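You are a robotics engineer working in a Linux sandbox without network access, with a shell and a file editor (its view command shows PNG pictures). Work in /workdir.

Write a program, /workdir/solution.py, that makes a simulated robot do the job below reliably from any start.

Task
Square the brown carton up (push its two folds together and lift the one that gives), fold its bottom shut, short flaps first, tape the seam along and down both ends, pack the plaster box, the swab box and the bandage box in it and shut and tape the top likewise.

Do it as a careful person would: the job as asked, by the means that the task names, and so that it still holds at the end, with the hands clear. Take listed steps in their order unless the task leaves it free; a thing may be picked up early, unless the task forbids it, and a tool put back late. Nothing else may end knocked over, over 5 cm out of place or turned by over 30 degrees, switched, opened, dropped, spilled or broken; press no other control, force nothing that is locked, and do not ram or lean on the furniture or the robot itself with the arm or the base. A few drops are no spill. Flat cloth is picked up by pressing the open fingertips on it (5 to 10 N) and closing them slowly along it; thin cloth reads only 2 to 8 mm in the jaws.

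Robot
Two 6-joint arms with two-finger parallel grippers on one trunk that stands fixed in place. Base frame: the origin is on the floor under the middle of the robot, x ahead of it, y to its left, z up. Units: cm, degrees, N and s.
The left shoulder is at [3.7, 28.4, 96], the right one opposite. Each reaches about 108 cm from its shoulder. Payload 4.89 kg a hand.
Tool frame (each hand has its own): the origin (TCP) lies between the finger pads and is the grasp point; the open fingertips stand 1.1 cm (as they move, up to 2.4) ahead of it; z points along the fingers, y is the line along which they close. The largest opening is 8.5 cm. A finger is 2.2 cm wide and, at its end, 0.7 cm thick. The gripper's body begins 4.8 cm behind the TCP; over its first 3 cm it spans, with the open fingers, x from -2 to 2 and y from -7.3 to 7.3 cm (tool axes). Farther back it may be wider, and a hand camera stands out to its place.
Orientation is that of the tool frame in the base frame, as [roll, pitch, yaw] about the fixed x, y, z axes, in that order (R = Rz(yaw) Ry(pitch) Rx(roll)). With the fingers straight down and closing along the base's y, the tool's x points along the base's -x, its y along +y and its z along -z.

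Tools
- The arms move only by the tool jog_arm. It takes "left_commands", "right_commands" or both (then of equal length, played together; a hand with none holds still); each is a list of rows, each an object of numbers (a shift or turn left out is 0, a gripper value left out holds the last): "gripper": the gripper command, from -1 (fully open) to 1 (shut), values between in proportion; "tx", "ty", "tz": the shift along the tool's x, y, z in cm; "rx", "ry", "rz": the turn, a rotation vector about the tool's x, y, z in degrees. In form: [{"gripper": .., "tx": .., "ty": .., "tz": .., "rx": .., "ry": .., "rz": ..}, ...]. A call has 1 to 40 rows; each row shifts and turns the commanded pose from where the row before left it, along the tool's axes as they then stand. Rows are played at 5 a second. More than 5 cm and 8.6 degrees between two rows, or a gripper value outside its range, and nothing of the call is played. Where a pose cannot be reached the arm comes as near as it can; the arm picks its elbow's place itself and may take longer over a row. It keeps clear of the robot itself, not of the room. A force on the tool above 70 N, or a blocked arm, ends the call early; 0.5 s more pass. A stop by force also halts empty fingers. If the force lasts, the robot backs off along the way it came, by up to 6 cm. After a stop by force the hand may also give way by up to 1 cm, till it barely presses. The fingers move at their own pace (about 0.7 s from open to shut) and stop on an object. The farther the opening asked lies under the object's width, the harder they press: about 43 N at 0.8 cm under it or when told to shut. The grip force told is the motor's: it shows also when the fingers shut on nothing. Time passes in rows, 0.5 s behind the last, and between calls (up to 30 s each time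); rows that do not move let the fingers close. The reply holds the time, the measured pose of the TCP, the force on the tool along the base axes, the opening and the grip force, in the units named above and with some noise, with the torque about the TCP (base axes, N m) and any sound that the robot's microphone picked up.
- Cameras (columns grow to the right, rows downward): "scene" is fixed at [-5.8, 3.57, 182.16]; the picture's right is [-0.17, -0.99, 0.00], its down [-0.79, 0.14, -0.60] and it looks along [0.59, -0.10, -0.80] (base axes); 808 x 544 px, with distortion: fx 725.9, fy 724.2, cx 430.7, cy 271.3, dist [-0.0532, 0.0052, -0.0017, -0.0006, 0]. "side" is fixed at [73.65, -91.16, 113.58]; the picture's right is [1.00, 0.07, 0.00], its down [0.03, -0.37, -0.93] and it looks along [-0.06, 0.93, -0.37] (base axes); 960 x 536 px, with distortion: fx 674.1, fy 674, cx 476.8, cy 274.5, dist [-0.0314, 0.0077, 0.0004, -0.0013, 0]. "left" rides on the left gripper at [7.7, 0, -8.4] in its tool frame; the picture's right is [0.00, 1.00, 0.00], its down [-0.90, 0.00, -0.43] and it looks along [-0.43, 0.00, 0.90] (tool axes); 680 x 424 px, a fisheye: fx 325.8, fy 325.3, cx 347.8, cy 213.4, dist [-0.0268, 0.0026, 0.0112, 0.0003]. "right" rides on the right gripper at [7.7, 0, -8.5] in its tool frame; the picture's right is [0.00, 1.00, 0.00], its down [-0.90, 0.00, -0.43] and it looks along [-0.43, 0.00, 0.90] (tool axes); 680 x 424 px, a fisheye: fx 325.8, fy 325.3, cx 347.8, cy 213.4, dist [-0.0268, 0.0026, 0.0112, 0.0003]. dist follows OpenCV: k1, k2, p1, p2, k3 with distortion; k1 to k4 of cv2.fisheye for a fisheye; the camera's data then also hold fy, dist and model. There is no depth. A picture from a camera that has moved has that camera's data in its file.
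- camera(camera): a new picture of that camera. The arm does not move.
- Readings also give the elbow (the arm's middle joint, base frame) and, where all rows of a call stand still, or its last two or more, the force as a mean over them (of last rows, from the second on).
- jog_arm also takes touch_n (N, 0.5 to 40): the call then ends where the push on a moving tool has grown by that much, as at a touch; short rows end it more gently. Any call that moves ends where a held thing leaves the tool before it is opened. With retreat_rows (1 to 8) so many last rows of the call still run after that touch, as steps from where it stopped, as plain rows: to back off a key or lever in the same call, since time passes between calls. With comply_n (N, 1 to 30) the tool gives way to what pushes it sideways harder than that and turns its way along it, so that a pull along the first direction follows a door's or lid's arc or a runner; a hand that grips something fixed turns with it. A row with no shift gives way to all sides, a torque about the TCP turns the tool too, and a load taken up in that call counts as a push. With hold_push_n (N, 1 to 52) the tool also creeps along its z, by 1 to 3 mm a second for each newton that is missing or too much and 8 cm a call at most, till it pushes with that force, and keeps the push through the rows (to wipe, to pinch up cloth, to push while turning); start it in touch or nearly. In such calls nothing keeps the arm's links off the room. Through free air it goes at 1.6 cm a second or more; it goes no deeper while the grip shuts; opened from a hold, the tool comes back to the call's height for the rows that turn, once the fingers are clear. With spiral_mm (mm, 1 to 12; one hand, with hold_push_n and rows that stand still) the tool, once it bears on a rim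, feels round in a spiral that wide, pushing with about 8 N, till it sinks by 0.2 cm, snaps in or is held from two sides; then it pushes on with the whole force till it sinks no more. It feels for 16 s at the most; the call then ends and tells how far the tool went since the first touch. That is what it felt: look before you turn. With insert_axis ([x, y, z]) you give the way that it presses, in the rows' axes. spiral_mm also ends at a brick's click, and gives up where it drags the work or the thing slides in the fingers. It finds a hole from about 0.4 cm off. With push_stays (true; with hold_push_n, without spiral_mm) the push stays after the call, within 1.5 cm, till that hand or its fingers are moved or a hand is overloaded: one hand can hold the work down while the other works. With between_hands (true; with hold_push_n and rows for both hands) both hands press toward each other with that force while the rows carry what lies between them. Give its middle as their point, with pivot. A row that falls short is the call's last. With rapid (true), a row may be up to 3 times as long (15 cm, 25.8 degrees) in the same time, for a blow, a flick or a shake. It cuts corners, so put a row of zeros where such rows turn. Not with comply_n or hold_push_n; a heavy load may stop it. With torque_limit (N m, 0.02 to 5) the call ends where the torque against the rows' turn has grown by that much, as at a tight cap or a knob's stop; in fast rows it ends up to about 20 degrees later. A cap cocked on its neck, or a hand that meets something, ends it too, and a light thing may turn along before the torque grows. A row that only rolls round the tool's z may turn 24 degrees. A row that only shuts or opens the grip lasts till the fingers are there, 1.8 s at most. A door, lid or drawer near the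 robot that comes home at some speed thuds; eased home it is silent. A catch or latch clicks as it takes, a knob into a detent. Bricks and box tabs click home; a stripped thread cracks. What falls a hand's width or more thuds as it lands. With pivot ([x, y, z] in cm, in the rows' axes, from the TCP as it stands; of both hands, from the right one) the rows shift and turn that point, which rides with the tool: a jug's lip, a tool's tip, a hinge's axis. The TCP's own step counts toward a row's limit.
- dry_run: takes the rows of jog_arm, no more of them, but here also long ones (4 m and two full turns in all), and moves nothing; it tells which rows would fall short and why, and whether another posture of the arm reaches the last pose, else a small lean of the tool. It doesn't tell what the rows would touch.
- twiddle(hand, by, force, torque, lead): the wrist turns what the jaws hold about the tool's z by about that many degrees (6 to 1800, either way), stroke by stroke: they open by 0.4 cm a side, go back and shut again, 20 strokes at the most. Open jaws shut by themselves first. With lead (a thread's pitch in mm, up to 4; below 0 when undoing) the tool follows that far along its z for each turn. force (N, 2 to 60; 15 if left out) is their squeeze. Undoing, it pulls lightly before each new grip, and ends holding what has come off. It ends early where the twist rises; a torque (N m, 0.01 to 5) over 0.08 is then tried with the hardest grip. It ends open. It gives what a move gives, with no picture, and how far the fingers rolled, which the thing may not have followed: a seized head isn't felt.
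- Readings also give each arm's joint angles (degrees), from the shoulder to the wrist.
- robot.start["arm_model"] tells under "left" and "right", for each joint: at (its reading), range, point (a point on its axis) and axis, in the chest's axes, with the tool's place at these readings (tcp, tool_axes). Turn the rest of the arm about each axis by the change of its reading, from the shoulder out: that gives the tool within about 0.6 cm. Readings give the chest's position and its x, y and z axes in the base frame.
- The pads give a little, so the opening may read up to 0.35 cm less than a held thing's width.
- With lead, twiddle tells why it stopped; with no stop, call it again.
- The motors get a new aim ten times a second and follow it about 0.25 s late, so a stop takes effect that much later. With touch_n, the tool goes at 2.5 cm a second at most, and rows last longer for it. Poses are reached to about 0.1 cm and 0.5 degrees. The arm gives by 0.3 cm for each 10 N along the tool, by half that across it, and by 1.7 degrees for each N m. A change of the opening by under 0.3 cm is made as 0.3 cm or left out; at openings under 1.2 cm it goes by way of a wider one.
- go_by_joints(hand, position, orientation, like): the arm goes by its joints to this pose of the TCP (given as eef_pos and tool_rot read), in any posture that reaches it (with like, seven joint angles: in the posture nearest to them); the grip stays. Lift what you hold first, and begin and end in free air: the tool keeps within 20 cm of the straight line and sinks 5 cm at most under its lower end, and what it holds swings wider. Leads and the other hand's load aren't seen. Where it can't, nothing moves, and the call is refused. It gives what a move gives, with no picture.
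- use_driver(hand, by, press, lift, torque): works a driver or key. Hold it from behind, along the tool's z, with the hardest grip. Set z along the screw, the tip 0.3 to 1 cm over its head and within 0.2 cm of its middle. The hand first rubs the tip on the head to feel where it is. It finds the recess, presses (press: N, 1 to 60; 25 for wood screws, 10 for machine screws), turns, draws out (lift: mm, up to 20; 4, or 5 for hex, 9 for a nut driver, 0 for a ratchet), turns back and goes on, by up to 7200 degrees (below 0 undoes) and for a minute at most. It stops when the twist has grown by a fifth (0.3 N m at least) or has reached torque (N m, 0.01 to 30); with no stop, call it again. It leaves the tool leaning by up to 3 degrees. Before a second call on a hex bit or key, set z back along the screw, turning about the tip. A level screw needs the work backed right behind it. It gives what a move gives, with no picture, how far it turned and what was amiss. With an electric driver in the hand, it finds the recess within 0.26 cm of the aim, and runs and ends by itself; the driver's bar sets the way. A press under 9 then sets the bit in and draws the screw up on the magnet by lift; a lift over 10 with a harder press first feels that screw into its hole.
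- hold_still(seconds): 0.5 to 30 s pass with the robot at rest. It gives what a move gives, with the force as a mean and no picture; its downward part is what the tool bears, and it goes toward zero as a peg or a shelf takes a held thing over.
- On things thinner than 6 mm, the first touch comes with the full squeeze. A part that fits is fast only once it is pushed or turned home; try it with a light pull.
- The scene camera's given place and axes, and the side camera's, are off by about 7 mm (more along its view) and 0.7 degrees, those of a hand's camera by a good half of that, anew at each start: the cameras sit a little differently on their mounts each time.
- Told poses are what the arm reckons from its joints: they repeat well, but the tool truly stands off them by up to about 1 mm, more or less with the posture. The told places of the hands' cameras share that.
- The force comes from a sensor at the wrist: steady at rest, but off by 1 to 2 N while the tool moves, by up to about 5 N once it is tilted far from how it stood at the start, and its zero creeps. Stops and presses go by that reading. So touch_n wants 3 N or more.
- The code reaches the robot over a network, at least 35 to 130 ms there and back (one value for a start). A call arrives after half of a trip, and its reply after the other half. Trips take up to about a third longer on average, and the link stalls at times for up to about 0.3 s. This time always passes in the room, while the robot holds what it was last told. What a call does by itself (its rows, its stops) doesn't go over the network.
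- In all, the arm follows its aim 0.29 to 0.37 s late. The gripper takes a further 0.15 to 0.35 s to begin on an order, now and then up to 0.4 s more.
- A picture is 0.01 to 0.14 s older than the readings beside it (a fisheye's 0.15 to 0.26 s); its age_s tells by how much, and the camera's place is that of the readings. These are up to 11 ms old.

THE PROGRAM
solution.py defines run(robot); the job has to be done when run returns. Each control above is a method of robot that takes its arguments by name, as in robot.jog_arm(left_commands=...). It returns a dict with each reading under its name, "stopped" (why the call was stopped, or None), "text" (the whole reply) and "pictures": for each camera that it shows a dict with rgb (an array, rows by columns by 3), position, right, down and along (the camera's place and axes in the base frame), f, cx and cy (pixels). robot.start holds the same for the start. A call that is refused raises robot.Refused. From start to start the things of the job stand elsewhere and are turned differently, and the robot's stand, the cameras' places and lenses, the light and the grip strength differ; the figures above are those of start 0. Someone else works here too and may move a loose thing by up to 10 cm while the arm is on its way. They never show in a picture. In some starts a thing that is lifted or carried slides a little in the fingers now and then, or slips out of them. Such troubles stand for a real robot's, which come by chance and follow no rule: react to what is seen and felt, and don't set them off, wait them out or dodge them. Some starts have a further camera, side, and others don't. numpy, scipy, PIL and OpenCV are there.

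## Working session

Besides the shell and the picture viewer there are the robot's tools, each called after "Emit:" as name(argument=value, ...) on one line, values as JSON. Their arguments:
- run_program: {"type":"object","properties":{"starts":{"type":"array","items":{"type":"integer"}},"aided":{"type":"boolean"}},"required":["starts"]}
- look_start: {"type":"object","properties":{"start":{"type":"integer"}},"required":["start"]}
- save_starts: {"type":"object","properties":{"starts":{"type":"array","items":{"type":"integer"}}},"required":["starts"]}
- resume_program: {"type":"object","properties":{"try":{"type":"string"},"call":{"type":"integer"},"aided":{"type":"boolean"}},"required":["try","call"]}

Start 0 reads:
time: 0.0
left_eef_pos: [52.06, 20.74, 100.51]
left_tool_rot: [-180.0, 0.0, -180.0]
left_ft_force: [0.0, 0.0, 0.0]
left_ft_torque: [0.0, 0.0, 0.0]
left_finger_gap: 8.53
left_grasp_force: 0.0
left_joint angles: [9.5, 3.0, 0.0, 107.6, 110.6, 90.0, 9.5]
left_elbow: [8.11, 40.91, 138.4]
right_eef_pos: [67.27, -39.02, 100.15]
right_tool_rot: [180.0, 0.1, 180.0]
right_ft_force: [0.0, 0.0, 0.0]
right_ft_torque: [0.0, 0.0, 0.0]
right_finger_gap: 8.53
right_grasp_force: 0.1
right_joint angles: [-9.9, 17.2, 0.0, 91.0, 108.2, 90.0, -9.9]
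right_elbow: [18.52, -43.49, 136.6]
chest position: [-0.01, -0.01, 96.01]
chest axes: [[1.0, 0.0002, 0.0], [-0.0002, 1.0, 0.0], [0.0, 0.0, 1.0]]
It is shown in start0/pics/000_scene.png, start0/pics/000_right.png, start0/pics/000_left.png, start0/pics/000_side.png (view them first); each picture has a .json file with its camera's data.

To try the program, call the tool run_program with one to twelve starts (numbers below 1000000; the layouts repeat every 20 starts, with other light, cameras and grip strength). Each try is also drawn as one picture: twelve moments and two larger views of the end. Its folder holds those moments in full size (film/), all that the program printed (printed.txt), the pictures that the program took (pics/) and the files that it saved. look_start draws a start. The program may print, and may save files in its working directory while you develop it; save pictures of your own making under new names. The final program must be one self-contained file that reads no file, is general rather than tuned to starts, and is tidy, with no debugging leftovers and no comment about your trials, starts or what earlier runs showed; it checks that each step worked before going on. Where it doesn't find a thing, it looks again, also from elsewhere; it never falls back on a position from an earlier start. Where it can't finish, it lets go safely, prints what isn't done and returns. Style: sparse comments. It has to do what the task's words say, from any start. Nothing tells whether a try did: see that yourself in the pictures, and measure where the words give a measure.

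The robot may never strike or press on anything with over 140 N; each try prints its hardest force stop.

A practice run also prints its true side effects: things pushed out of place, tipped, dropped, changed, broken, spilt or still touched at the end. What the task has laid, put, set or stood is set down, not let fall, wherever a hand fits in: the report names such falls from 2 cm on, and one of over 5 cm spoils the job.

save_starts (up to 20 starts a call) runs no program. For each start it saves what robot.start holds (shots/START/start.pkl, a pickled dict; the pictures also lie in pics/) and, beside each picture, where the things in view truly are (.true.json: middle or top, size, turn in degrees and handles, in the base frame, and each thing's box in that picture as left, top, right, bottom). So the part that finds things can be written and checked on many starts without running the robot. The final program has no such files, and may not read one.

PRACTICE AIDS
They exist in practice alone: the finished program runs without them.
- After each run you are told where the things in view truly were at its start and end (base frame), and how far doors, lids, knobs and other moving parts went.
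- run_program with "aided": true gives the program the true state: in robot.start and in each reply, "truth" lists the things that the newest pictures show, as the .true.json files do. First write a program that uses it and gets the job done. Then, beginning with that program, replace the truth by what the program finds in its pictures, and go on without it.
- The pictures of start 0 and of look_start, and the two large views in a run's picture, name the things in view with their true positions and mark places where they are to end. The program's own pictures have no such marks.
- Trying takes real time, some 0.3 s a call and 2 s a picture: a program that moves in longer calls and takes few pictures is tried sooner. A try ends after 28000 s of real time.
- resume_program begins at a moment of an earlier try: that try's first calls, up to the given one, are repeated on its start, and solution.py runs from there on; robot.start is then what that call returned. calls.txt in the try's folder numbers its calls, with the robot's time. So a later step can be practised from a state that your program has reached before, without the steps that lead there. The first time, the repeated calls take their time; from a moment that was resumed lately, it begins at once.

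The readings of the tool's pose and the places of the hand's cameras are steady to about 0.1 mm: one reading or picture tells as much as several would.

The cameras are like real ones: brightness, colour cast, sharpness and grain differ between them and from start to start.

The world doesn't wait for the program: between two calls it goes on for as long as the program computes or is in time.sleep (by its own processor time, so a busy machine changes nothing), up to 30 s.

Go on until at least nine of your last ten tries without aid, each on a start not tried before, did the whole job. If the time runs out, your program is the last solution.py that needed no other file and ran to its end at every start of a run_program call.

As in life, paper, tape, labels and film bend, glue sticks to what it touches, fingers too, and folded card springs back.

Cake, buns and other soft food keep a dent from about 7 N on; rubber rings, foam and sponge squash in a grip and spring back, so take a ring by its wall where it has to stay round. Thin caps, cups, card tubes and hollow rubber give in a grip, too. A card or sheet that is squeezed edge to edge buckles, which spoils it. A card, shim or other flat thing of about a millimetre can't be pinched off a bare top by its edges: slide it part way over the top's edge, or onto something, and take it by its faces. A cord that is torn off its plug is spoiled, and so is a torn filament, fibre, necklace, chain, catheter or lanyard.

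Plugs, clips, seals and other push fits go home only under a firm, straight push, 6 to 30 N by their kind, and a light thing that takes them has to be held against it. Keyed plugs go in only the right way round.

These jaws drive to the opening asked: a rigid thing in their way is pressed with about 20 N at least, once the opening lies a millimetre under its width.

```bash
cd /workdir; ls -laR . | head -50; nproc; free -g; python3 -V; pip list 2>/dev/null | head -50
```

```text
.:
total 16
drwxr-xr-x  4 agent agent 4096 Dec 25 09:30 .
drwxr-xr-x 22 root  root  4096 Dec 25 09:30 ..
drwxr-xr-x  2 agent agent 4096 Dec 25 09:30 pics
drwxr-xr-x  3 agent agent 4096 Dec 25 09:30 start0

./pics:
total 8
drwxr-xr-x 2 agent agent 4096 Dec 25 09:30 .
drwxr-xr-x 4 agent agent 4096 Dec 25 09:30 ..

./start0:
total 12
drwxr-xr-x 3 agent agent 4096 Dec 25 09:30 .
drwxr-xr-x 4 agent agent 4096 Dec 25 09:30 ..
drwxr-xr-x 2 agent agent 4096 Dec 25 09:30 pics

./start0/pics:
total 2100
drwxr-xr-x 2 agent agent   4096 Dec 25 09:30 .
drwxr-xr-x 3 agent agent   4096 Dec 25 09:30 ..
-rw-r--r-- 1 agent agent    268 Jan  1  1970 000_left.json
-rw-r--r-- 1 agent agent 444114 Jan  1  1970 000_left.png
-rw-r--r-- 1 agent agent    268 Jan  1  1970 000_right.json
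-rw-r--r-- 1 agent agent 399361 Jan  1  1970 000_right.png
-rw-r--r-- 1 agent agent    274 Jan  1  1970 000_scene.json
-rw-r--r-- 1 agent agent 548070 Jan  1  1970 000_scene.png
-rw-r--r-- 1 agent agent    275 Jan  1  1970 000_side.json
-rw-r--r-- 1 agent agent 725926 Jan  1  1970 000_side.png
2
               total        used        free      shared  buff/cache   available
Mem:               3           0           3           0           0           3
Swap:              0           0           0
Python 3.13.15
```

View /workdir/start0/pics/000_scene.png

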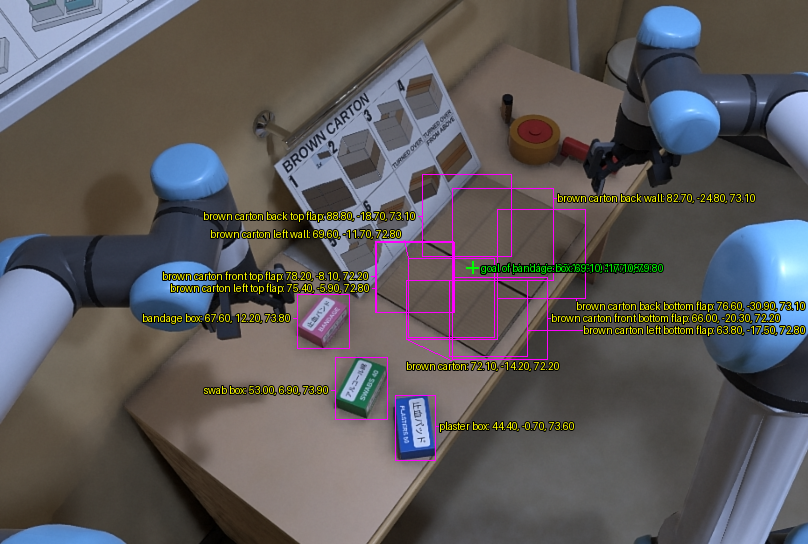

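View /workdir/start0/pics/000_side.png

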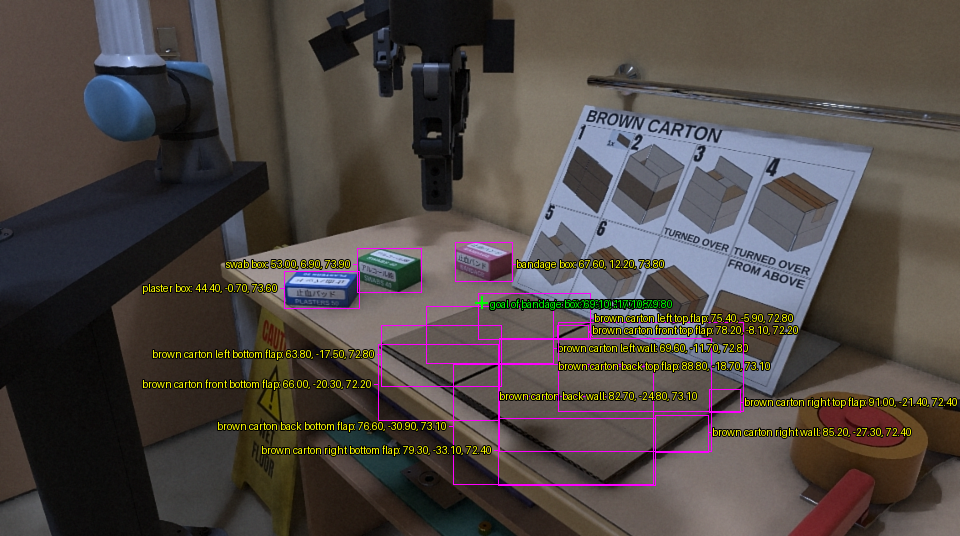

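View /workdir/start0/pics/000_left.png

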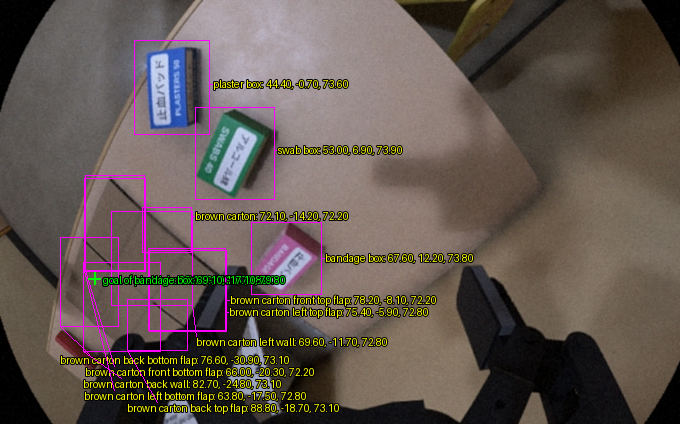

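View /workdir/start0/pics/000_right.png

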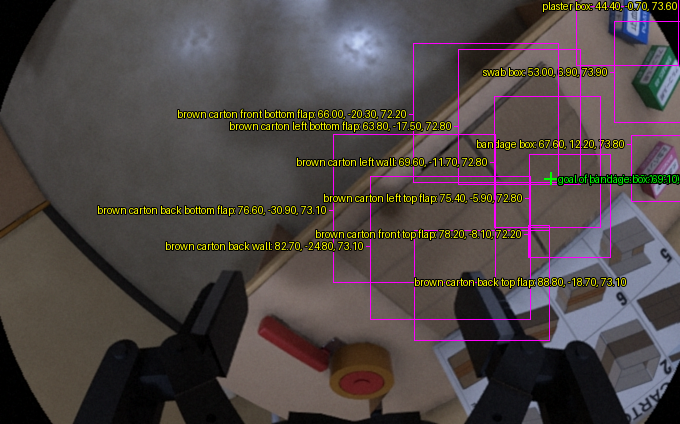

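Emit:
save_starts(starts=[0,1,2,3,4,5,6,7,8,9,10,11,12,13,14,15,16,17,18,19])

```text
shots/0: start.pkl, pics/000_scene.true.json, pics/000_right.true.json, pics/000_left.true.json, pics/000_side.true.json
shots/1: start.pkl, pics/000_scene.true.json, pics/000_right.true.json, pics/000_left.true.json, pics/000_side.true.json
shots/2: start.pkl, pics/000_scene.true.json, pics/000_right.true.json, pics/000_left.true.json, pics/000_side.true.json
shots/3: start.pkl, pics/000_scene.true.json, pics/000_right.true.json, pics/000_left.true.json, pics/000_side.true.json
shots/4: start.pkl, pics/000_scene.true.json, pics/000_right.true.json, pics/000_left.true.json, pics/000_side.true.json
shots/5: start.pkl, pics/000_scene.true.json, pics/000_right.true.json, pics/000_left.true.json, pics/000_side.true.json
shots/6: start.pkl, pics/000_scene.true.json, pics/000_right.true.json, pics/000_left.true.json, pics/000_side.true.json
shots/7: start.pkl, pics/000_scene.true.json, pics/000_right.true.json, pics/000_left.true.json, pics/000_side.true.json
shots/8: start.pkl, pics/000_scene.true.json, pics/000_right.true.json, pics/000_left.true.json, pics/000_side.true.json
shots/9: start.pkl, pics/000_scene.true.json, pics/000_right.true.json, pics/000_left.true.json, pics/000_side.true.json
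shots/10: start.pkl, pics/000_scene.true.json, pics/000_right.true.json, pics/000_left.true.json, pics/000_side.true.json
shots/11: start.pkl, pics/000_scene.true.json, pics/000_right.true.json, pics/000_left.true.json, pics/000_side.true.json
shots/12: start.pkl, pics/000_scene.true.json, pics/000_right.true.json, pics/000_left.true.json, pics/000_side.true.json
shots/13: start.pkl, pics/000_scene.true.json, pics/000_right.true.json, pics/000_left.true.json, pics/000_side.true.json
shots/14: start.pkl, pics/000_scene.true.json, pics/000_right.true.json, pics/000_left.true.json, pics/000_side.true.json
shots/15: start.pkl, pics/000_scene.true.json, pics/000_right.true.json, pics/000_left.true.json, pics/000_side.true.json
shots/16: start.pkl, pics/000_scene.true.json, pics/000_right.true.json, pics/000_left.true.json, pics/000_side.true.json
shots/17: start.pkl, pics/000_scene.true.json, pics/000_right.true.json, pics/000_left.true.json, pics/000_side.true.json
shots/18: start.pkl, pics/000_scene.true.json, pics/000_right.true.json, pics/000_left.true.json, pics/000_side.true.json
shots/19: start.pkl, pics/000_scene.true.json, pics/000_right.true.json, pics/000_left.true.json, pics/000_side.true.json
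```

```bash
cd /workdir; cat start0/pics/*.json; python3 -c "import numpy, scipy, cv2, PIL; print(numpy.__version__, scipy.__version__, cv2.__version__, PIL.__version__)"; python3 -c "import matplotlib"; python3 -c "import mujoco"; which gcc g++
```

```text
{"position": [44.44, 20.75, 108.94], "right": [-0.0005, 1.0, -0.0001], "down": [0.903, 0.0006, 0.4296], "along": [0.4296, 0.0002, -0.903], "f": 325.8, "cx": 347.8, "cy": 213.4, "fy": 325.3, "dist": [-0.0268, 0.0026, 0.0112, 0.0003], "model": "fisheye", "age_s": 0.201}{"position": [59.58, -38.86, 108.6], "right": [-0.0006, 1.0, 0.001], "down": [0.9026, 0.0001, 0.4305], "along": [0.4305, 0.0012, -0.9026], "f": 325.8, "cx": 347.8, "cy": 213.4, "fy": 325.3, "dist": [-0.0268, 0.0026, 0.0112, 0.0003], "model": "fisheye", "age_s": 0.218}{"position": [-5.8, 3.57, 182.16], "right": [-0.1709, -0.9853, 0.0], "down": [-0.7883, 0.1367, -0.5998], "along": [0.591, -0.1025, -0.8001], "f": 725.9, "cx": 430.7, "cy": 271.3, "fy": 724.2, "dist": [-0.0532, 0.0052, -0.0017, -0.0006, 0], "model": "radial", "age_s": 0.042}{"position": [73.65, -91.16, 113.58], "right": [0.9977, 0.0678, 0.0], "down": [0.0253, -0.3723, -0.9278], "along": [-0.0629, 0.9256, -0.3732], "f": 674.1, "cx": 476.8, "cy": 274.5, "fy": 674.0, "dist": [-0.0314, 0.0077, 0.0004, -0.0013, 0], "model": "radial", "age_s": 0.053}2.3.5 1.16.1 4.12.0 12.3.0Traceback (most recent call last):
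  File "<string>", line 1, in <module>
    import matplotlib
ModuleNotFoundError: No module named 'matplotlib'
which: no gcc in (/usr/local/sbin:/usr/local/bin:/usr/sbin:/usr/bin:/sbin:/bin)
which: no g++ in (/usr/local/sbin:/usr/local/bin:/usr/sbin:/usr/bin:/sbin:/bin)
```

```bash
cd /workdir; ls shots/0 shots/0/pics; python3 -c "
import json,pickle
for c in ['scene','right','left','side']:
    print(c)
    d=json.load(open(f'shots/0/pics/000_{c}.true.json'))
    for t in (d if isinstance(d,list) else [d]): print(t)
s=pickle.load(open('shots/0/start.pkl','rb'))
for k,v in s.items():
    if k!='pictures': print(k,':',v)
for k,v in s['pictures'].items(): print(k,{a:(b if a!='rgb' else b.shape) for a,b in v.items()})
"
```

```text
shots/0:
pics
start.pkl

shots/0/pics:
000_left.json
000_left.png
000_left.true.json
000_right.json
000_right.png
000_right.true.json
000_scene.json
000_scene.png
000_scene.true.json
000_side.json
000_side.png
000_side.true.json
scene
{'time_s': 0.0, 'things': [{'name': 'brown carton', 'centre': [72.1, -14.2, 72.2], 'size': [22.0, 9.6, 0.4], 'yaw': -45.0, 'tilt': 0, 'foot_top_z': [72.0, 72.3], 'box': [406, 280, 497, 339]}, {'name': 'plaster box', 'centre': [44.4, -0.7, 73.6], 'size': [9.5, 5.5, 3.2], 'yaw': 177.0, 'tilt': 0, 'foot_top_z': [72.0, 75.2], 'box': [395, 395, 435, 460]}, {'name': 'brown carton inside', 'top': [69.1, -17.1, 79.8], 'size': [20.8, 13.8], 'yaw': -45.0}, {'name': 'swab box', 'centre': [53.0, 6.9, 73.9], 'size': [8.5, 5.5, 3.8], 'yaw': -32.0, 'tilt': 0, 'foot_top_z': [72.0, 75.8], 'box': [335, 357, 387, 419]}, {'name': 'bandage box', 'centre': [67.6, 12.2, 73.8], 'size': [8.0, 5.2, 3.6], 'yaw': -40.0, 'tilt': 0, 'foot_top_z': [72.0, 75.6], 'box': [297, 294, 349, 348]}, {'name': 'brown carton back bottom flap', 'centre': [76.6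, -30.9, 73.1], 'handles': [[77.0, -35.5, 73.1]], 'moves': 'turns', 'axis': [0.71, -0.71, 0.0], 'pivot': [79.3, -28.2, 73.1], 'now': 0.0, 'shut_open': [90.0, 0.0], 'box': [497, 209, 585, 298]}, {'name': 'brown carton right bottom flap', 'centre': [79.3, -33.1, 72.4], 'handles': [[75.5, -33.5, 72.4]], 'moves': 'turns', 'axis': [-0.71, 0.71, -0.03], 'pivot': [82.0, -30.4, 72.4], 'now': -0.0, 'shut_open': [90.0, 0.0]}, {'name': 'brown carton front bottom flap', 'centre': [66.0, -20.3, 72.2], 'handles': [[61.4, -19.9, 72.2]], 'moves': 'turns', 'axis': [-0.71, 0.71, 0.0], 'pivot': [68.7, -17.6, 72.2], 'now': 0.0, 'shut_open': [90.0, 0.0], 'box': [452, 277, 547, 359]}, {'name': 'brown carton back wall', 'centre': [82.7, -24.8, 73.1], 'moves': 'turns', 'axis': [-0.71, -0.71, 0.0], 'pivot': [90.5, -32.5, 72.9], 'now': 178.0, 'shut_open': [90.0, 0.0], 'box': [452, 188, 553, 280]}, {'name': 'brown carton left bottom flap', 'centre': [63.8, -17.5, 72.8], 'handles': [[63.4, -21.3, 72.9]], 'moves': 'turns', 'axis': [0.71, -0.71, 0.03], 'pivot': [66.5, -14.8, 72.8], 'now': 0.0, 'shut_open': [90.0, 0.0], 'box': [449, 280, 527, 356]}, {'name': 'brown carton right wall', 'centre': [85.2, -27.3, 72.4], 'moves': 'turns', 'axis': [-0.71, -0.71, 0.0], 'pivot': [79.9, -21.9, 72.3], 'now': 2.0, 'shut_open': [90.0, 0.0]}, {'name': 'brown carton left wall', 'centre': [69.6, -11.7, 72.8], 'moves': 'turns', 'axis': [-0.71, -0.71, 0.0], 'pivot': [74.9, -17.0, 72.9], 'now': 2.0, 'shut_open': [90.0, 0.0], 'box': [408, 258, 494, 337]}, {'name': 'brown carton back top flap', 'centre': [88.8, -18.7, 73.1], 'handles': [[90.9, -16.5, 73.1]], 'moves': 'turns', 'axis': [-0.71, 0.71, 0.0], 'pivot': [86.1, -21.4, 73.1], 'now': 0.0, 'shut_open': [90.0, 0.0], 'box': [422, 174, 511, 256]}, {'name': 'brown carton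 right top flap', 'centre': [91.0, -21.4, 72.4], 'handles': [[93.1, -19.3, 72.4]], 'moves': 'turns', 'axis': [0.71, -0.71, 0.03], 'pivot': [88.3, -24.1, 72.4], 'now': -0.0, 'shut_open': [90.0, 0.0]}, {'name': 'brown carton front top flap', 'centre': [78.2, -8.1, 72.2], 'handles': [[80.3, -6.0, 72.2]], 'moves': 'turns', 'axis': [0.71, -0.71, 0.0], 'pivot': [75.5, -10.8, 72.2], 'now': 0.0, 'shut_open': [90.0, 0.0], 'box': [375, 241, 453, 312]}, {'name': 'brown carton left top flap', 'centre': [75.4, -5.9, 72.8], 'handles': [[77.5, -3.7, 72.8]], 'moves': 'turns', 'axis': [-0.71, 0.71, -0.03], 'pivot': [72.7, -8.6, 72.8], 'now': 0.0, 'shut_open': [90.0, 0.0], 'box': [376, 242, 454, 312]}]}
right
{'time_s': 0.0, 'things': [{'name': 'brown carton', 'centre': [72.1, -14.2, 72.2], 'size': [22.0, 9.6, 0.4], 'yaw': -45.0, 'tilt': 0, 'foot_top_z': [72.0, 72.3]}, {'name': 'plaster box', 'centre': [44.4, -0.7, 73.6], 'size': [9.5, 5.5, 3.2], 'yaw': 177.0, 'tilt': 0, 'foot_top_z': [72.0, 75.2], 'box': [576, -54, 678, 65]}, {'name': 'brown carton inside', 'top': [69.1, -17.1, 79.8], 'size': [20.8, 13.8], 'yaw': -45.0}, {'name': 'swab box', 'centre': [53.0, 6.9, 73.9], 'size': [8.5, 5.5, 3.8], 'yaw': -32.0, 'tilt': 0, 'foot_top_z': [72.0, 75.8], 'box': [614, 21, 694, 122]}, {'name': 'bandage box', 'centre': [67.6, 12.2, 73.8], 'size': [8.0, 5.2, 3.6], 'yaw': -40.0, 'tilt': 0, 'foot_top_z': [72.0, 75.6], 'box': [631, 135, 681, 201]}, {'name': 'brown carton back bottom flap', 'centre': [76.6, -30.9, 73.1], 'handles': [[77.0, -35.5, 73.1]], 'moves': 'turns', 'axis': [0.71, -0.71, 0.0], 'pivot': [79.3, -28.2, 73.1], 'now': 0.0, 'shut_open': [90.0, 0.0], 'box': [333, 134, 495, 282]}, {'name': 'brown carton right bottom flap', 'centre': [79.3, -33.1, 72.4], 'handles': [[75.5, -33.5, 72.4]], 'moves':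 'turns', 'axis': [-0.71, 0.71, -0.03], 'pivot': [82.0, -30.4, 72.4], 'now': -0.0, 'shut_open': [90.0, 0.0]}, {'name': 'brown carton front bottom flap', 'centre': [66.0, -20.3, 72.2], 'handles': [[61.4, -19.9, 72.2]], 'moves': 'turns', 'axis': [-0.71, 0.71, 0.0], 'pivot': [68.7, -17.6, 72.2], 'now': 0.0, 'shut_open': [90.0, 0.0], 'box': [413, 43, 558, 182]}, {'name': 'brown carton back wall', 'centre': [82.7, -24.8, 73.1], 'moves': 'turns', 'axis': [-0.71, -0.71, 0.0], 'pivot': [90.5, -32.5, 72.9], 'now': 178.0, 'shut_open': [90.0, 0.0], 'box': [370, 176, 530, 319]}, {'name': 'brown carton left bottom flap', 'centre': [63.8, -17.5, 72.8], 'handles': [[63.4, -21.3, 72.9]], 'moves': 'turns', 'axis': [0.71, -0.71, 0.03], 'pivot': [66.5, -14.8, 72.8], 'now': 0.0, 'shut_open': [90.0, 0.0], 'box': [458, 49, 580, 184]}, {'name': 'brown carton right wall', 'centre': [85.2, -27.3, 72.4], 'moves': 'turns', 'axis': [-0.71, -0.71, 0.0], 'pivot': [79.9, -21.9, 72.3], 'now': 2.0, 'shut_open': [90.0, 0.0]}, {'name': 'brown carton left wall', 'centre': [69.6, -11.7, 72.8], 'moves': 'turns', 'axis': [-0.71, -0.71, 0.0], 'pivot': [74.9, -17.0, 72.9], 'now': 2.0, 'shut_open': [90.0, 0.0], 'box': [494, 96, 600, 227]}, {'name': 'brown carton back top flap', 'centre': [88.8, -18.7, 73.1], 'handles': [[90.9, -16.5, 73.1]], 'moves': 'turns', 'axis': [-0.71, 0.71, 0.0], 'pivot': [86.1, -21.4, 73.1], 'now': 0.0, 'shut_open': [90.0, 0.0], 'box': [414, 230, 549, 340]}, {'name': 'brown carton right top flap', 'centre': [91.0, -21.4, 72.4], 'handles': [[93.1, -19.3, 72.4]], 'moves': 'turns', 'axis': [0.71, -0.71, 0.03], 'pivot': [88.3, -24.1, 72.4], 'now': -0.0, 'shut_open': [90.0, 0.0]}, {'name': 'brown carton front top flap', 'centre': [78.2, -8.1, 72.2], 'handles': [[80.3, -6.0, 72.2]], 'moves': 'turns',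 'axis': [0.71, -0.71, 0.0], 'pivot': [75.5, -10.8, 72.2], 'now': 0.0, 'shut_open': [90.0, 0.0], 'box': [528, 225, 549, 257]}, {'name': 'brown carton left top flap', 'centre': [75.4, -5.9, 72.8], 'handles': [[77.5, -3.7, 72.8]], 'moves': 'turns', 'axis': [-0.71, 0.71, -0.03], 'pivot': [72.7, -8.6, 72.8], 'now': 0.0, 'shut_open': [90.0, 0.0], 'box': [529, 154, 610, 257]}]}
left
{'time_s': 0.0, 'things': [{'name': 'brown carton', 'centre': [72.1, -14.2, 72.2], 'size': [22.0, 9.6, 0.4], 'yaw': -45.0, 'tilt': 0, 'foot_top_z': [72.0, 72.3], 'box': [142, 207, 191, 252]}, {'name': 'plaster box', 'centre': [44.4, -0.7, 73.6], 'size': [9.5, 5.5, 3.2], 'yaw': 177.0, 'tilt': 0, 'foot_top_z': [72.0, 75.2], 'box': [134, 40, 209, 134]}, {'name': 'brown carton inside', 'top': [69.1, -17.1, 79.8], 'size': [20.8, 13.8], 'yaw': -45.0}, {'name': 'swab box', 'centre': [53.0, 6.9, 73.9], 'size': [8.5, 5.5, 3.8], 'yaw': -32.0, 'tilt': 0, 'foot_top_z': [72.0, 75.8], 'box': [195, 107, 274, 199]}, {'name': 'bandage box', 'centre': [67.6, 12.2, 73.8], 'size': [8.0, 5.2, 3.6], 'yaw': -40.0, 'tilt': 0, 'foot_top_z': [72.0, 75.6], 'box': [251, 222, 321, 294]}, {'name': 'brown carton back bottom flap', 'centre': [76.6, -30.9, 73.1], 'handles': [[77.0, -35.5, 73.1]], 'moves': 'turns', 'axis': [0.71, -0.71, 0.0], 'pivot': [79.3, -28.2, 73.1], 'now': 0.0, 'shut_open': [90.0, 0.0], 'box': [60, 237, 118, 326]}, {'name': 'brown carton right bottom flap', 'centre': [79.3, -33.1, 72.4], 'handles': [[75.5, -33.5, 72.4]], 'moves': 'turns', 'axis': [-0.71, 0.71, -0.03], 'pivot': [82.0, -30.4, 72.4], 'now': -0.0, 'shut_open': [90.0, 0.0]}, {'name': 'brown carton front bottom flap', 'centre': [66.0, -20.3, 72.2], 'handles': [[61.4, -19.9, 72.2]], 'moves': 'turns', 'axis': [-0.71, 0.71, 0.0], 'pivot': [68.7, -17.6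, 72.2], 'now': 0.0, 'shut_open': [90.0, 0.0], 'box': [85, 175, 144, 270]}, {'name': 'brown carton back wall', 'centre': [82.7, -24.8, 73.1], 'moves': 'turns', 'axis': [-0.71, -0.71, 0.0], 'pivot': [90.5, -32.5, 72.9], 'now': 178.0, 'shut_open': [90.0, 0.0], 'box': [83, 262, 160, 351]}, {'name': 'brown carton left bottom flap', 'centre': [63.8, -17.5, 72.8], 'handles': [[63.4, -21.3, 72.9]], 'moves': 'turns', 'axis': [0.71, -0.71, 0.03], 'pivot': [66.5, -14.8, 72.8], 'now': 0.0, 'shut_open': [90.0, 0.0], 'box': [84, 178, 145, 271]}, {'name': 'brown carton right wall', 'centre': [85.2, -27.3, 72.4], 'moves': 'turns', 'axis': [-0.71, -0.71, 0.0], 'pivot': [79.9, -21.9, 72.3], 'now': 2.0, 'shut_open': [90.0, 0.0]}, {'name': 'brown carton left wall', 'centre': [69.6, -11.7, 72.8], 'moves': 'turns', 'axis': [-0.71, -0.71, 0.0], 'pivot': [74.9, -17.0, 72.9], 'now': 2.0, 'shut_open': [90.0, 0.0], 'box': [111, 211, 192, 305]}, {'name': 'brown carton back top flap', 'centre': [88.8, -18.7, 73.1], 'handles': [[90.9, -16.5, 73.1]], 'moves': 'turns', 'axis': [-0.71, 0.71, 0.0], 'pivot': [86.1, -21.4, 73.1], 'now': 0.0, 'shut_open': [90.0, 0.0], 'box': [127, 299, 187, 350]}, {'name': 'brown carton right top flap', 'centre': [91.0, -21.4, 72.4], 'handles': [[93.1, -19.3, 72.4]], 'moves': 'turns', 'axis': [0.71, -0.71, 0.03], 'pivot': [88.3, -24.1, 72.4], 'now': -0.0, 'shut_open': [90.0, 0.0]}, {'name': 'brown carton front top flap', 'centre': [78.2, -8.1, 72.2], 'handles': [[80.3, -6.0, 72.2]], 'moves': 'turns', 'axis': [0.71, -0.71, 0.0], 'pivot': [75.5, -10.8, 72.2], 'now': 0.0, 'shut_open': [90.0, 0.0], 'box': [149, 250, 226, 331]}, {'name': 'brown carton left top flap', 'centre': [75.4, -5.9, 72.8], 'handles': [[77.5, -3.7, 72.8]], 'moves': 'turns', 'axis': [-0.71, 0.71, -0.03], 'pivot':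 [72.7, -8.6, 72.8], 'now': 0.0, 'shut_open': [90.0, 0.0], 'box': [148, 248, 225, 330]}]}
side
{'time_s': 0.0, 'things': [{'name': 'brown carton', 'centre': [72.1, -14.2, 72.2], 'size': [22.0, 9.6, 0.4], 'yaw': -45.0, 'tilt': 0, 'foot_top_z': [72.0, 72.3]}, {'name': 'plaster box', 'centre': [44.4, -0.7, 73.6], 'size': [9.5, 5.5, 3.2], 'yaw': 177.0, 'tilt': 0, 'foot_top_z': [72.0, 75.2], 'box': [284, 271, 359, 308]}, {'name': 'brown carton inside', 'top': [69.1, -17.1, 79.8], 'size': [20.8, 13.8], 'yaw': -45.0}, {'name': 'swab box', 'centre': [53.0, 6.9, 73.9], 'size': [8.5, 5.5, 3.8], 'yaw': -32.0, 'tilt': 0, 'foot_top_z': [72.0, 75.8], 'box': [357, 248, 421, 292]}, {'name': 'bandage box', 'centre': [67.6, 12.2, 73.8], 'size': [8.0, 5.2, 3.6], 'yaw': -40.0, 'tilt': 0, 'foot_top_z': [72.0, 75.6], 'box': [455, 242, 512, 281]}, {'name': 'brown carton back bottom flap', 'centre': [76.6, -30.9, 73.1], 'handles': [[77.0, -35.5, 73.1]], 'moves': 'turns', 'axis': [0.71, -0.71, 0.0], 'pivot': [79.3, -28.2, 73.1], 'now': 0.0, 'shut_open': [90.0, 0.0], 'box': [453, 364, 653, 484]}, {'name': 'brown carton right bottom flap', 'centre': [79.3, -33.1, 72.4], 'handles': [[75.5, -33.5, 72.4]], 'moves': 'turns', 'axis': [-0.71, 0.71, -0.03], 'pivot': [82.0, -30.4, 72.4], 'now': -0.0, 'shut_open': [90.0, 0.0], 'box': [498, 418, 655, 485]}, {'name': 'brown carton front bottom flap', 'centre': [66.0, -20.3, 72.2], 'handles': [[61.4, -19.9, 72.2]], 'moves': 'turns', 'axis': [-0.71, 0.71, 0.0], 'pivot': [68.7, -17.6, 72.2], 'now': 0.0, 'shut_open': [90.0, 0.0], 'box': [378, 344, 498, 420]}, {'name': 'brown carton back wall', 'centre': [82.7, -24.8, 73.1], 'moves': 'turns', 'axis': [-0.71, -0.71, 0.0], 'pivot': [90.5, -32.5, 72.9], 'now': 178.0, 'shut_open': [90.0, 0.0], 'box': [499, 338, 711,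 451]}, {'name': 'brown carton left bottom flap', 'centre': [63.8, -17.5, 72.8], 'handles': [[63.4, -21.3, 72.9]], 'moves': 'turns', 'axis': [0.71, -0.71, 0.03], 'pivot': [66.5, -14.8, 72.8], 'now': 0.0, 'shut_open': [90.0, 0.0], 'box': [381, 325, 501, 386]}, {'name': 'brown carton right wall', 'centre': [85.2, -27.3, 72.4], 'moves': 'turns', 'axis': [-0.71, -0.71, 0.0], 'pivot': [79.9, -21.9, 72.3], 'now': 2.0, 'shut_open': [90.0, 0.0], 'box': [655, 415, 708, 452]}, {'name': 'brown carton left wall', 'centre': [69.6, -11.7, 72.8], 'moves': 'turns', 'axis': [-0.71, -0.71, 0.0], 'pivot': [74.9, -17.0, 72.9], 'now': 2.0, 'shut_open': [90.0, 0.0], 'box': [426, 306, 553, 363]}, {'name': 'brown carton back top flap', 'centre': [88.8, -18.7, 73.1], 'handles': [[90.9, -16.5, 73.1]], 'moves': 'turns', 'axis': [-0.71, 0.71, 0.0], 'pivot': [86.1, -21.4, 73.1], 'now': 0.0, 'shut_open': [90.0, 0.0], 'box': [558, 322, 743, 411]}, {'name': 'brown carton right top flap', 'centre': [91.0, -21.4, 72.4], 'handles': [[93.1, -19.3, 72.4]], 'moves': 'turns', 'axis': [0.71, -0.71, 0.03], 'pivot': [88.3, -24.1, 72.4], 'now': -0.0, 'shut_open': [90.0, 0.0], 'box': [709, 389, 740, 412]}, {'name': 'brown carton front top flap', 'centre': [78.2, -8.1, 72.2], 'handles': [[80.3, -6.0, 72.2]], 'moves': 'turns', 'axis': [0.71, -0.71, 0.0], 'pivot': [75.5, -10.8, 72.2], 'now': 0.0, 'shut_open': [90.0, 0.0], 'box': [557, 325, 588, 339]}, {'name': 'brown carton left top flap', 'centre': [75.4, -5.9, 72.8], 'handles': [[77.5, -3.7, 72.8]], 'moves': 'turns', 'axis': [-0.71, 0.71, -0.03], 'pivot': [72.7, -8.6, 72.8], 'now': 0.0, 'shut_open': [90.0, 0.0], 'box': [478, 293, 590, 339]}]}
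stopped : None
text : time: 0.0
left_eef_pos: [52.06, 20.74, 100.51]
left_tool_rot: [-180.0, 0.0, -180.0]
left_ft_force: [0.0, 0.0, 0.0]
left_ft_torque: [0.0, 0.0, 0.0]
left_finger_gap: 8.53
left_grasp_force: 0.0
left_joint angles: [9.5, 3.0, 0.0, 107.6, 110.6, 90.0, 9.5]
left_elbow: [8.11, 40.91, 138.4]
right_eef_pos: [67.27, -39.02, 100.15]
right_tool_rot: [180.0, 0.1, 180.0]
right_ft_force: [0.0, 0.0, 0.0]
right_ft_torque: [0.0, 0.0, 0.0]
right_finger_gap: 8.53
right_grasp_force: 0.1
right_joint angles: [-9.9, 17.2, 0.0, 91.0, 108.2, 90.0, -9.9]
right_elbow: [18.52, -43.49, 136.6]
chest position: [-0.01, -0.01, 96.01]
chest axes: [[1.0, 0.0002, 0.0], [-0.0002, 1.0, 0.0], [0.0, 0.0, 1.0]]
time : 0.0
left_eef_pos : [52.06, 20.74, 100.51]
left_tool_rot : [-180.0, 0.0, -180.0]
left_ft_force : [0.0, 0.0, 0.0]
left_ft_torque : [0.0, 0.0, 0.0]
left_finger_gap : 8.53
left_grasp_force : 0.0
left_joint angles : [9.5, 3.0, 0.0, 107.6, 110.6, 90.0, 9.5]
left_elbow : [8.11, 40.91, 138.4]
right_eef_pos : [67.27, -39.02, 100.15]
right_tool_rot : [180.0, 0.1, 180.0]
right_ft_force : [0.0, 0.0, 0.0]
right_ft_torque : [0.0, 0.0, 0.0]
right_finger_gap : 8.53
right_grasp_force : 0.1
right_joint angles : [-9.9, 17.2, 0.0, 91.0, 108.2, 90.0, -9.9]
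right_elbow : [18.52, -43.49, 136.6]
chest position : [-0.01, -0.01, 96.01]
chest axes : [[1.0, 0.0002, 0.0], [-0.0002, 1.0, 0.0], [0.0, 0.0, 1.0]]
arm_model : {'left': {'at': [9.46, 2.99, 0.0, 107.56, 110.55, 89.98, 9.48], 'range': [[-170.0, 170.0], [-95.0, 112.0], [0.0, 0.0], [2.0, 164.0], [-66.0, 273.0], [-170.0, 170.0], [-175.0, 175.0]], 'point': [[6.0, 42.0, 0.0], [3.73, 28.39, 0.0], [3.73, 28.39, 0.0], [8.07, 40.95, 42.44], [44.28, 34.91, 28.69], [42.19, 22.39, 28.69], [52.06, 20.74, 18.69]], 'axis': [[0.0, 0.0, -1.0], [0.1643, 0.9864, 0.0], [0.0, 0.0, 0.0], [0.1643, 0.9864, 0.0], [-0.1643, -0.9864, 0.0], [0.9864, -0.1643, 0.0002], [-0.0002, 0.0004, 1.0]], 'slides': [False, False, False, False, False, False, False], 'tcp': [52.06, 20.73, 4.49], 'tool_axes': [[-1.0, -0.0003, -0.0002], [-0.0003, 1.0, -0.0004], [0.0002, -0.0004, -1.0]]}, 'right': {'at': [-9.86, 17.23, 0.0, 90.96, 108.24, 89.97, -9.87], 'range': [[-170.0, 170.0], [-95.0, 112.0], [0.0, 0.0], [2.0, 164.0], [-66.0, 273.0], [-170.0, 170.0], [-175.0, 175.0]], 'point': [[6.0, -42.0, 0.0], [8.36, -28.4, 0.0], [8.36, -28.4, 0.0], [18.52, -43.47, 40.59], [55.22, -49.85, 28.35], [57.39, -37.33, 28.35], [67.25, -39.04, 18.36]], 'axis': [[0.0, 0.0, 1.0], [0.1713, 0.9852, 0.0], [0.0, 0.0, 0.0], [0.1713, 0.9852, 0.0], [-0.1713, -0.9852, 0.0], [-0.9852, 0.1713, -0.0008], [0.0009, 0.0004, -1.0]], 'slides': [False, False, False, False, False, False, False], 'tcp': [67.27, -39.04, 4.16], 'tool_axes': [[-1.0, -0.0001, -0.0009], [-0.0001, 1.0, 0.0004], [0.0009, 0.0004, -1.0]]}}
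scene {'position': array([ -5.8 ,   3.57, 182.16]), 'right': array([-0.1709, -0.9853,  0.    ]), 'down': array([-0.7883,  0.1367, -0.5998]), 'along': array([ 0.591 , -0.1025, -0.8001]), 'f': 725.9, 'cx': 430.7, 'cy': 271.3, 'fy': 724.2, 'dist': array([-0.0532,  0.0052, -0.0017, -0.0006,  0.    ]), 'model': 'radial', 'age_s': 0.042, 'rgb': (544, 808, 3)}
right {'position': array([ 59.58, -38.86, 108.6 ]), 'right': array([-6.e-04,  1.e+00,  1.e-03]), 'down': array([9.026e-01, 1.000e-04, 4.305e-01]), 'along': array([ 0.4305,  0.0012, -0.9026]), 'f': 325.8, 'cx': 347.8, 'cy': 213.4, 'fy': 325.3, 'dist': array([-0.0268,  0.0026,  0.0112,  0.0003]), 'model': 'fisheye', 'age_s': 0.218, 'rgb': (424, 680, 3)}
left {'position': array([ 44.44,  20.75, 108.94]), 'right': array([-5.e-04,  1.e+00, -1.e-04]), 'down': array([9.030e-01, 6.000e-04, 4.296e-01]), 'along': array([ 4.296e-01,  2.000e-04, -9.030e-01]), 'f': 325.8, 'cx': 347.8, 'cy': 213.4, 'fy': 325.3, 'dist': array([-0.0268,  0.0026,  0.0112,  0.0003]), 'model': 'fisheye', 'age_s': 0.201, 'rgb': (424, 680, 3)}
side {'position': array([ 73.65, -91.16, 113.58]), 'right': array([0.9977, 0.0678, 0.    ]), 'down': array([ 0.0253, -0.3723, -0.9278]), 'along': array([-0.0629,  0.9256, -0.3732]), 'f': 674.1, 'cx': 476.8, 'cy': 274.5, 'fy': 674.0, 'dist': array([-0.0314,  0.0077,  0.0004, -0.0013,  0.    ]), 'model': 'radial', 'age_s': 0.053, 'rgb': (536, 960, 3)}
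```

```bash
cd /workdir; mkdir -p dev v; cat > dev/mont.py <<'E'
import sys
from PIL import Image, ImageDraw
def mont(files,out,cols=2,scale=1.0,labels=None):
    ims=[Image.open(f).convert('RGB') if isinstance(f,str) else f for f in files]
    ims=[i.resize((int(i.width*scale),int(i.height*scale)),Image.LANCZOS) for i in ims]
    w=max(i.width for i in ims);h=max(i.height for i in ims)
    rows=(len(ims)+cols-1)//cols
    M=Image.new('RGB',(w*cols,h*rows))
    d=ImageDraw.Draw(M)
    for k,i in enumerate(ims):
        M.paste(i,((k%cols)*w,(k//cols)*h))
        l=labels[k] if labels else (files[k][-28:] if isinstance(files[k],str) else str(k))
        d.text(((k%cols)*w+3,(k//cols)*h+3),l,fill=(255,255,0))
    M.save(out)
if __name__=='__main__':
    mont(sys.argv[4:],sys.argv[1],int(sys.argv[2]),float(sys.argv[3]))
E
python3 dev/mont.py v/a.png 4 0.6 $(for i in 0 1 2 3 4 5 6 7 8 9 10 11; do echo shots/$i/pics/000_scene.png; done)
python3 dev/mont.py v/b.png 4 0.6 $(for i in 12 13 14 15 16 17 18 19; do echo shots/$i/pics/000_scene.png; done)
python3 - <<'E'
import json,pickle
for i in range(20):
    d=json.load(open(f'shots/{i}/pics/000_scene.true.json'))
    s=pickle.load(open(f'shots/{i}/start.pkl','rb'))
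    T={t['name']:t for t in d['things']}
    c=T['brown carton']
    print(i,c['centre'],c['size'],c['yaw'],T['brown carton inside']['size'],'|',[(T[n]['centre'],T[n]['yaw'],T[n]['size']) for n in ['plaster box','swab box','bandage box'] if n in T],[n for n in T if 'carton' not in n and 'box' not in n], s['chest position'],s['left_eef_pos'],s['right_eef_pos'])
E
```

```text
0 [72.1, -14.2, 72.2] [22.0, 9.6, 0.4] -45.0 [20.8, 13.8] | [([44.4, -0.7, 73.6], 177.0, [9.5, 5.5, 3.2]), ([53.0, 6.9, 73.9], -32.0, [8.5, 5.5, 3.8]), ([67.6, 12.2, 73.8], -40.0, [8.0, 5.2, 3.6])] [] [-0.01, -0.01, 96.01] [52.06, 20.74, 100.51] [67.27, -39.02, 100.15]
1 [52.7, -5.6, 72.2] [22.0, 9.6, 0.4] -51.0 [20.8, 13.8] | [([29.4, 8.2, 73.6], 31.0, [9.5, 5.5, 3.2]), ([42.2, 13.5, 73.9], 50.0, [8.5, 5.5, 3.8]), ([49.4, 22.9, 73.8], 48.0, [8.0, 5.2, 3.6])] ['red tape gun'] [0.01, -0.0, 95.99] [57.77, 27.1, 99.78] [67.82, -31.17, 97.83]
2 [65.0, -7.1, 72.2] [22.0, 9.6, 0.4] -45.0 [20.8, 13.8] | [([43.1, 3.3, 73.6], -44.0, [9.5, 5.5, 3.2]), ([52.0, 8.6, 73.9], 106.0, [8.5, 5.5, 3.8]), ([60.0, 17.1, 73.8], -28.0, [8.0, 5.2, 3.6])] [] [0.01, 0.01, 96.01] [61.42, 27.14, 104.09] [52.81, -18.76, 99.76]
3 [40.9, -14.1, 72.2] [22.0, 9.6, 0.4] -99.0 [20.8, 13.8] | [([31.5, 13.5, 73.6], -103.0, [9.5, 5.5, 3.2]), ([41.6, 7.4, 73.9], -87.0, [8.5, 5.5, 3.8]), ([52.6, 12.3, 73.8], 164.0, [8.0, 5.2, 3.6])] ['red tape gun'] [-0.0, -0.0, 96.0] [68.9, 21.67, 98.63] [61.97, -32.44, 100.75]
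4 [65.0, -18.4, 72.2] [22.0, 9.6, 0.4] -51.0 [20.8, 13.8] | [([39.7, 4.4, 73.6], 57.0, [9.5, 5.5, 3.2]), ([49.3, 2.2, 73.9], -134.0, [8.5, 5.5, 3.8]), ([59.0, 12.6, 73.8], 91.0, [8.0, 5.2, 3.6])] [] [0.01, -0.01, 96.01] [54.7, 12.2, 101.93] [52.79, -39.89, 97.16]
5 [75.4, -16.9, 72.2] [22.0, 9.6, 0.4] -51.0 [20.8, 13.8] | [([46.4, -1.4, 73.6], -30.0, [9.5, 5.5, 3.2]), ([61.1, 2.8, 73.9], 30.0, [8.5, 5.5, 3.8]), ([60.0, 15.3, 73.8], 141.0, [8.0, 5.2, 3.6])] [] [-0.02, 0.0, 96.0] [61.59, 22.49, 98.68] [66.65, -35.0, 97.86]
6 [71.4, -2.4, 72.2] [22.0, 9.6, 0.4] -50.0 [20.8, 13.8] | [([41.8, 16.6, 73.6], -44.0, [9.5, 5.5, 3.2]), ([49.7, 25.5, 73.9], -54.0, [8.5, 5.5, 3.8]), ([64.3, 27.5, 73.8], -132.0, [8.0, 5.2, 3.6])] [] [-0.0, 0.02, 96.0] [54.45, 25.61, 101.36] [54.81, -11.48, 104.33]
7 [66.7, -10.2, 72.2] [22.0, 9.6, 0.4] -44.0 [20.8, 13.8] | [([40.4, 3.3, 73.6], -78.0, [9.5, 5.5, 3.2]), ([48.6, 12.0, 73.9], 65.0, [8.5, 5.5, 3.8]), ([56.7, 18.7, 73.8], 137.0, [8.0, 5.2, 3.6])] ['red tape gun'] [-0.0, 0.01, 96.01] [52.18, 20.5, 99.38] [68.15, -32.03, 100.12]
8 [71.5, -13.7, 72.2] [22.0, 9.6, 0.4] -40.0 [20.8, 13.8] | [([43.4, 11.0, 73.6], -46.0, [9.5, 5.5, 3.2]), ([49.1, 19.6, 73.9], -16.0, [8.5, 5.5, 3.8]), ([57.9, 26.6, 73.8], 175.0, [8.0, 5.2, 3.6])] ['call unit cover'] [-0.0, 0.0, 95.99] [56.9, 24.08, 96.02] [54.93, -24.26, 100.71]
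9 [75.0, -13.7, 72.2] [22.0, 9.6, 0.4] -35.0 [20.8, 13.8] | [([48.2, 4.8, 73.6], -97.0, [9.5, 5.5, 3.2]), ([58.9, 9.9, 73.9], -44.0, [8.5, 5.5, 3.8]), ([69.1, 14.5, 73.8], -7.0, [8.0, 5.2, 3.6])] [] [0.01, 0.01, 95.99] [54.15, 14.54, 98.72] [58.27, -32.77, 97.61]
10 [65.0, 0.0, 72.2] [22.0, 9.6, 0.4] -45.0 [20.8, 13.8] | [([41.9, 10.7, 73.6], 55.0, [9.5, 5.5, 3.2]), ([47.2, 21.5, 73.9], -86.0, [8.5, 5.5, 3.8]), ([55.5, 26.5, 73.8], -45.0, [8.0, 5.2, 3.6])] [] [0.0, 0.01, 95.99] [49.32, 26.63, 105.3] [53.21, -17.52, 102.5]
11 [68.1, -10.5, 72.2] [22.0, 9.6, 0.4] -45.0 [20.8, 13.8] | [([41.5, 4.3, 73.6], 129.0, [9.5, 5.5, 3.2]), ([45.9, 14.4, 73.9], -44.0, [8.5, 5.5, 3.8]), ([60.9, 18.6, 73.8], -77.0, [8.0, 5.2, 3.6])] ['red tape gun'] [-0.01, 0.01, 96.0] [57.24, 20.93, 102.9] [71.87, -36.41, 99.73]
12 [73.0, -10.3, 72.2] [22.0, 9.6, 0.4] -40.0 [20.8, 13.8] | [([48.7, 4.9, 73.6], 133.0, [9.5, 5.5, 3.2]), ([52.8, 15.5, 73.9], 160.0, [8.5, 5.5, 3.8]), ([61.1, 23.9, 73.8], -98.0, [8.0, 5.2, 3.6])] [] [0.02, -0.01, 96.0] [52.08, 20.68, 100.97] [64.34, -28.63, 99.93]
13 [65.0, -7.1, 72.2] [22.0, 9.6, 0.4] -45.0 [20.8, 13.8] | [([42.1, 6.0, 73.6], -45.0, [9.5, 5.5, 3.2]), ([48.8, 12.7, 73.9], -45.0, [8.5, 5.5, 3.8]), ([58.8, 17.6, 73.8], 11.0, [8.0, 5.2, 3.6])] ['red tape gun'] [-0.0, 0.01, 96.0] [57.69, 30.5, 104.55] [68.76, -33.13, 100.91]
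14 [69.5, -17.9, 72.2] [22.0, 9.6, 0.4] -37.0 [20.8, 13.8] | [([42.3, 2.2, 73.6], -38.0, [9.5, 5.5, 3.2]), ([54.7, 7.8, 73.9], 117.0, [8.5, 5.5, 3.8]), ([65.1, 14.0, 73.8], 121.0, [8.0, 5.2, 3.6])] [] [-0.0, -0.0, 96.0] [62.58, 19.74, 105.29] [58.9, -28.25, 102.37]
15 [77.5, -16.9, 72.2] [22.0, 9.6, 0.4] -53.0 [20.8, 13.8] | [([51.9, 0.7, 73.6], 175.0, [9.5, 5.5, 3.2]), ([56.8, 11.8, 73.9], -46.0, [8.5, 5.5, 3.8]), ([69.6, 14.1, 73.8], 120.0, [8.0, 5.2, 3.6])] [] [-0.01, 0.0, 96.0] [62.7, 24.3, 102.45] [62.93, -28.04, 104.12]
16 [68.6, -3.6, 72.2] [22.0, 9.6, 0.4] -45.0 [20.8, 13.8] | [([44.0, 6.9, 73.6], -9.0, [9.5, 5.5, 3.2]), ([50.3, 18.5, 73.9], -106.0, [8.5, 5.5, 3.8]), ([57.3, 27.4, 73.8], -122.0, [8.0, 5.2, 3.6])] ['red tape gun'] [-0.0, -0.0, 96.01] [57.84, 23.11, 103.93] [70.75, -28.69, 96.23]
17 [65.9, -0.8, 72.2] [22.0, 9.6, 0.4] -29.0 [20.8, 13.8] | [([47.0, 14.1, 73.6], 133.0, [9.5, 5.5, 3.2]), ([56.0, 19.3, 73.9], -48.0, [8.5, 5.5, 3.8]), ([57.7, 33.7, 73.8], 83.0, [8.0, 5.2, 3.6])] [] [0.01, 0.0, 96.0] [53.98, 29.27, 101.69] [54.58, -12.55, 96.69]
18 [75.6, -10.6, 72.2] [22.0, 9.6, 0.4] -45.0 [20.8, 13.8] | [([52.7, 2.5, 73.6], -45.0, [9.5, 5.5, 3.2]), ([59.5, 10.3, 73.9], 141.0, [8.5, 5.5, 3.8]), ([63.1, 19.7, 73.8], -144.0, [8.0, 5.2, 3.6])] [] [0.01, -0.01, 95.99] [60.49, 16.61, 99.52] [69.37, -38.8, 97.2]
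19 [73.1, -19.6, 72.2] [22.0, 9.6, 0.4] -39.0 [20.8, 13.8] | [([44.0, 1.6, 73.6], -109.0, [9.5, 5.5, 3.2]), ([52.5, 8.1, 73.9], -39.0, [8.5, 5.5, 3.8]), ([61.9, 16.1, 73.8], -72.0, [8.0, 5.2, 3.6])] [] [-0.01, 0.0, 96.0] [53.02, 18.22, 105.47] [58.31, -32.64, 95.46]
```

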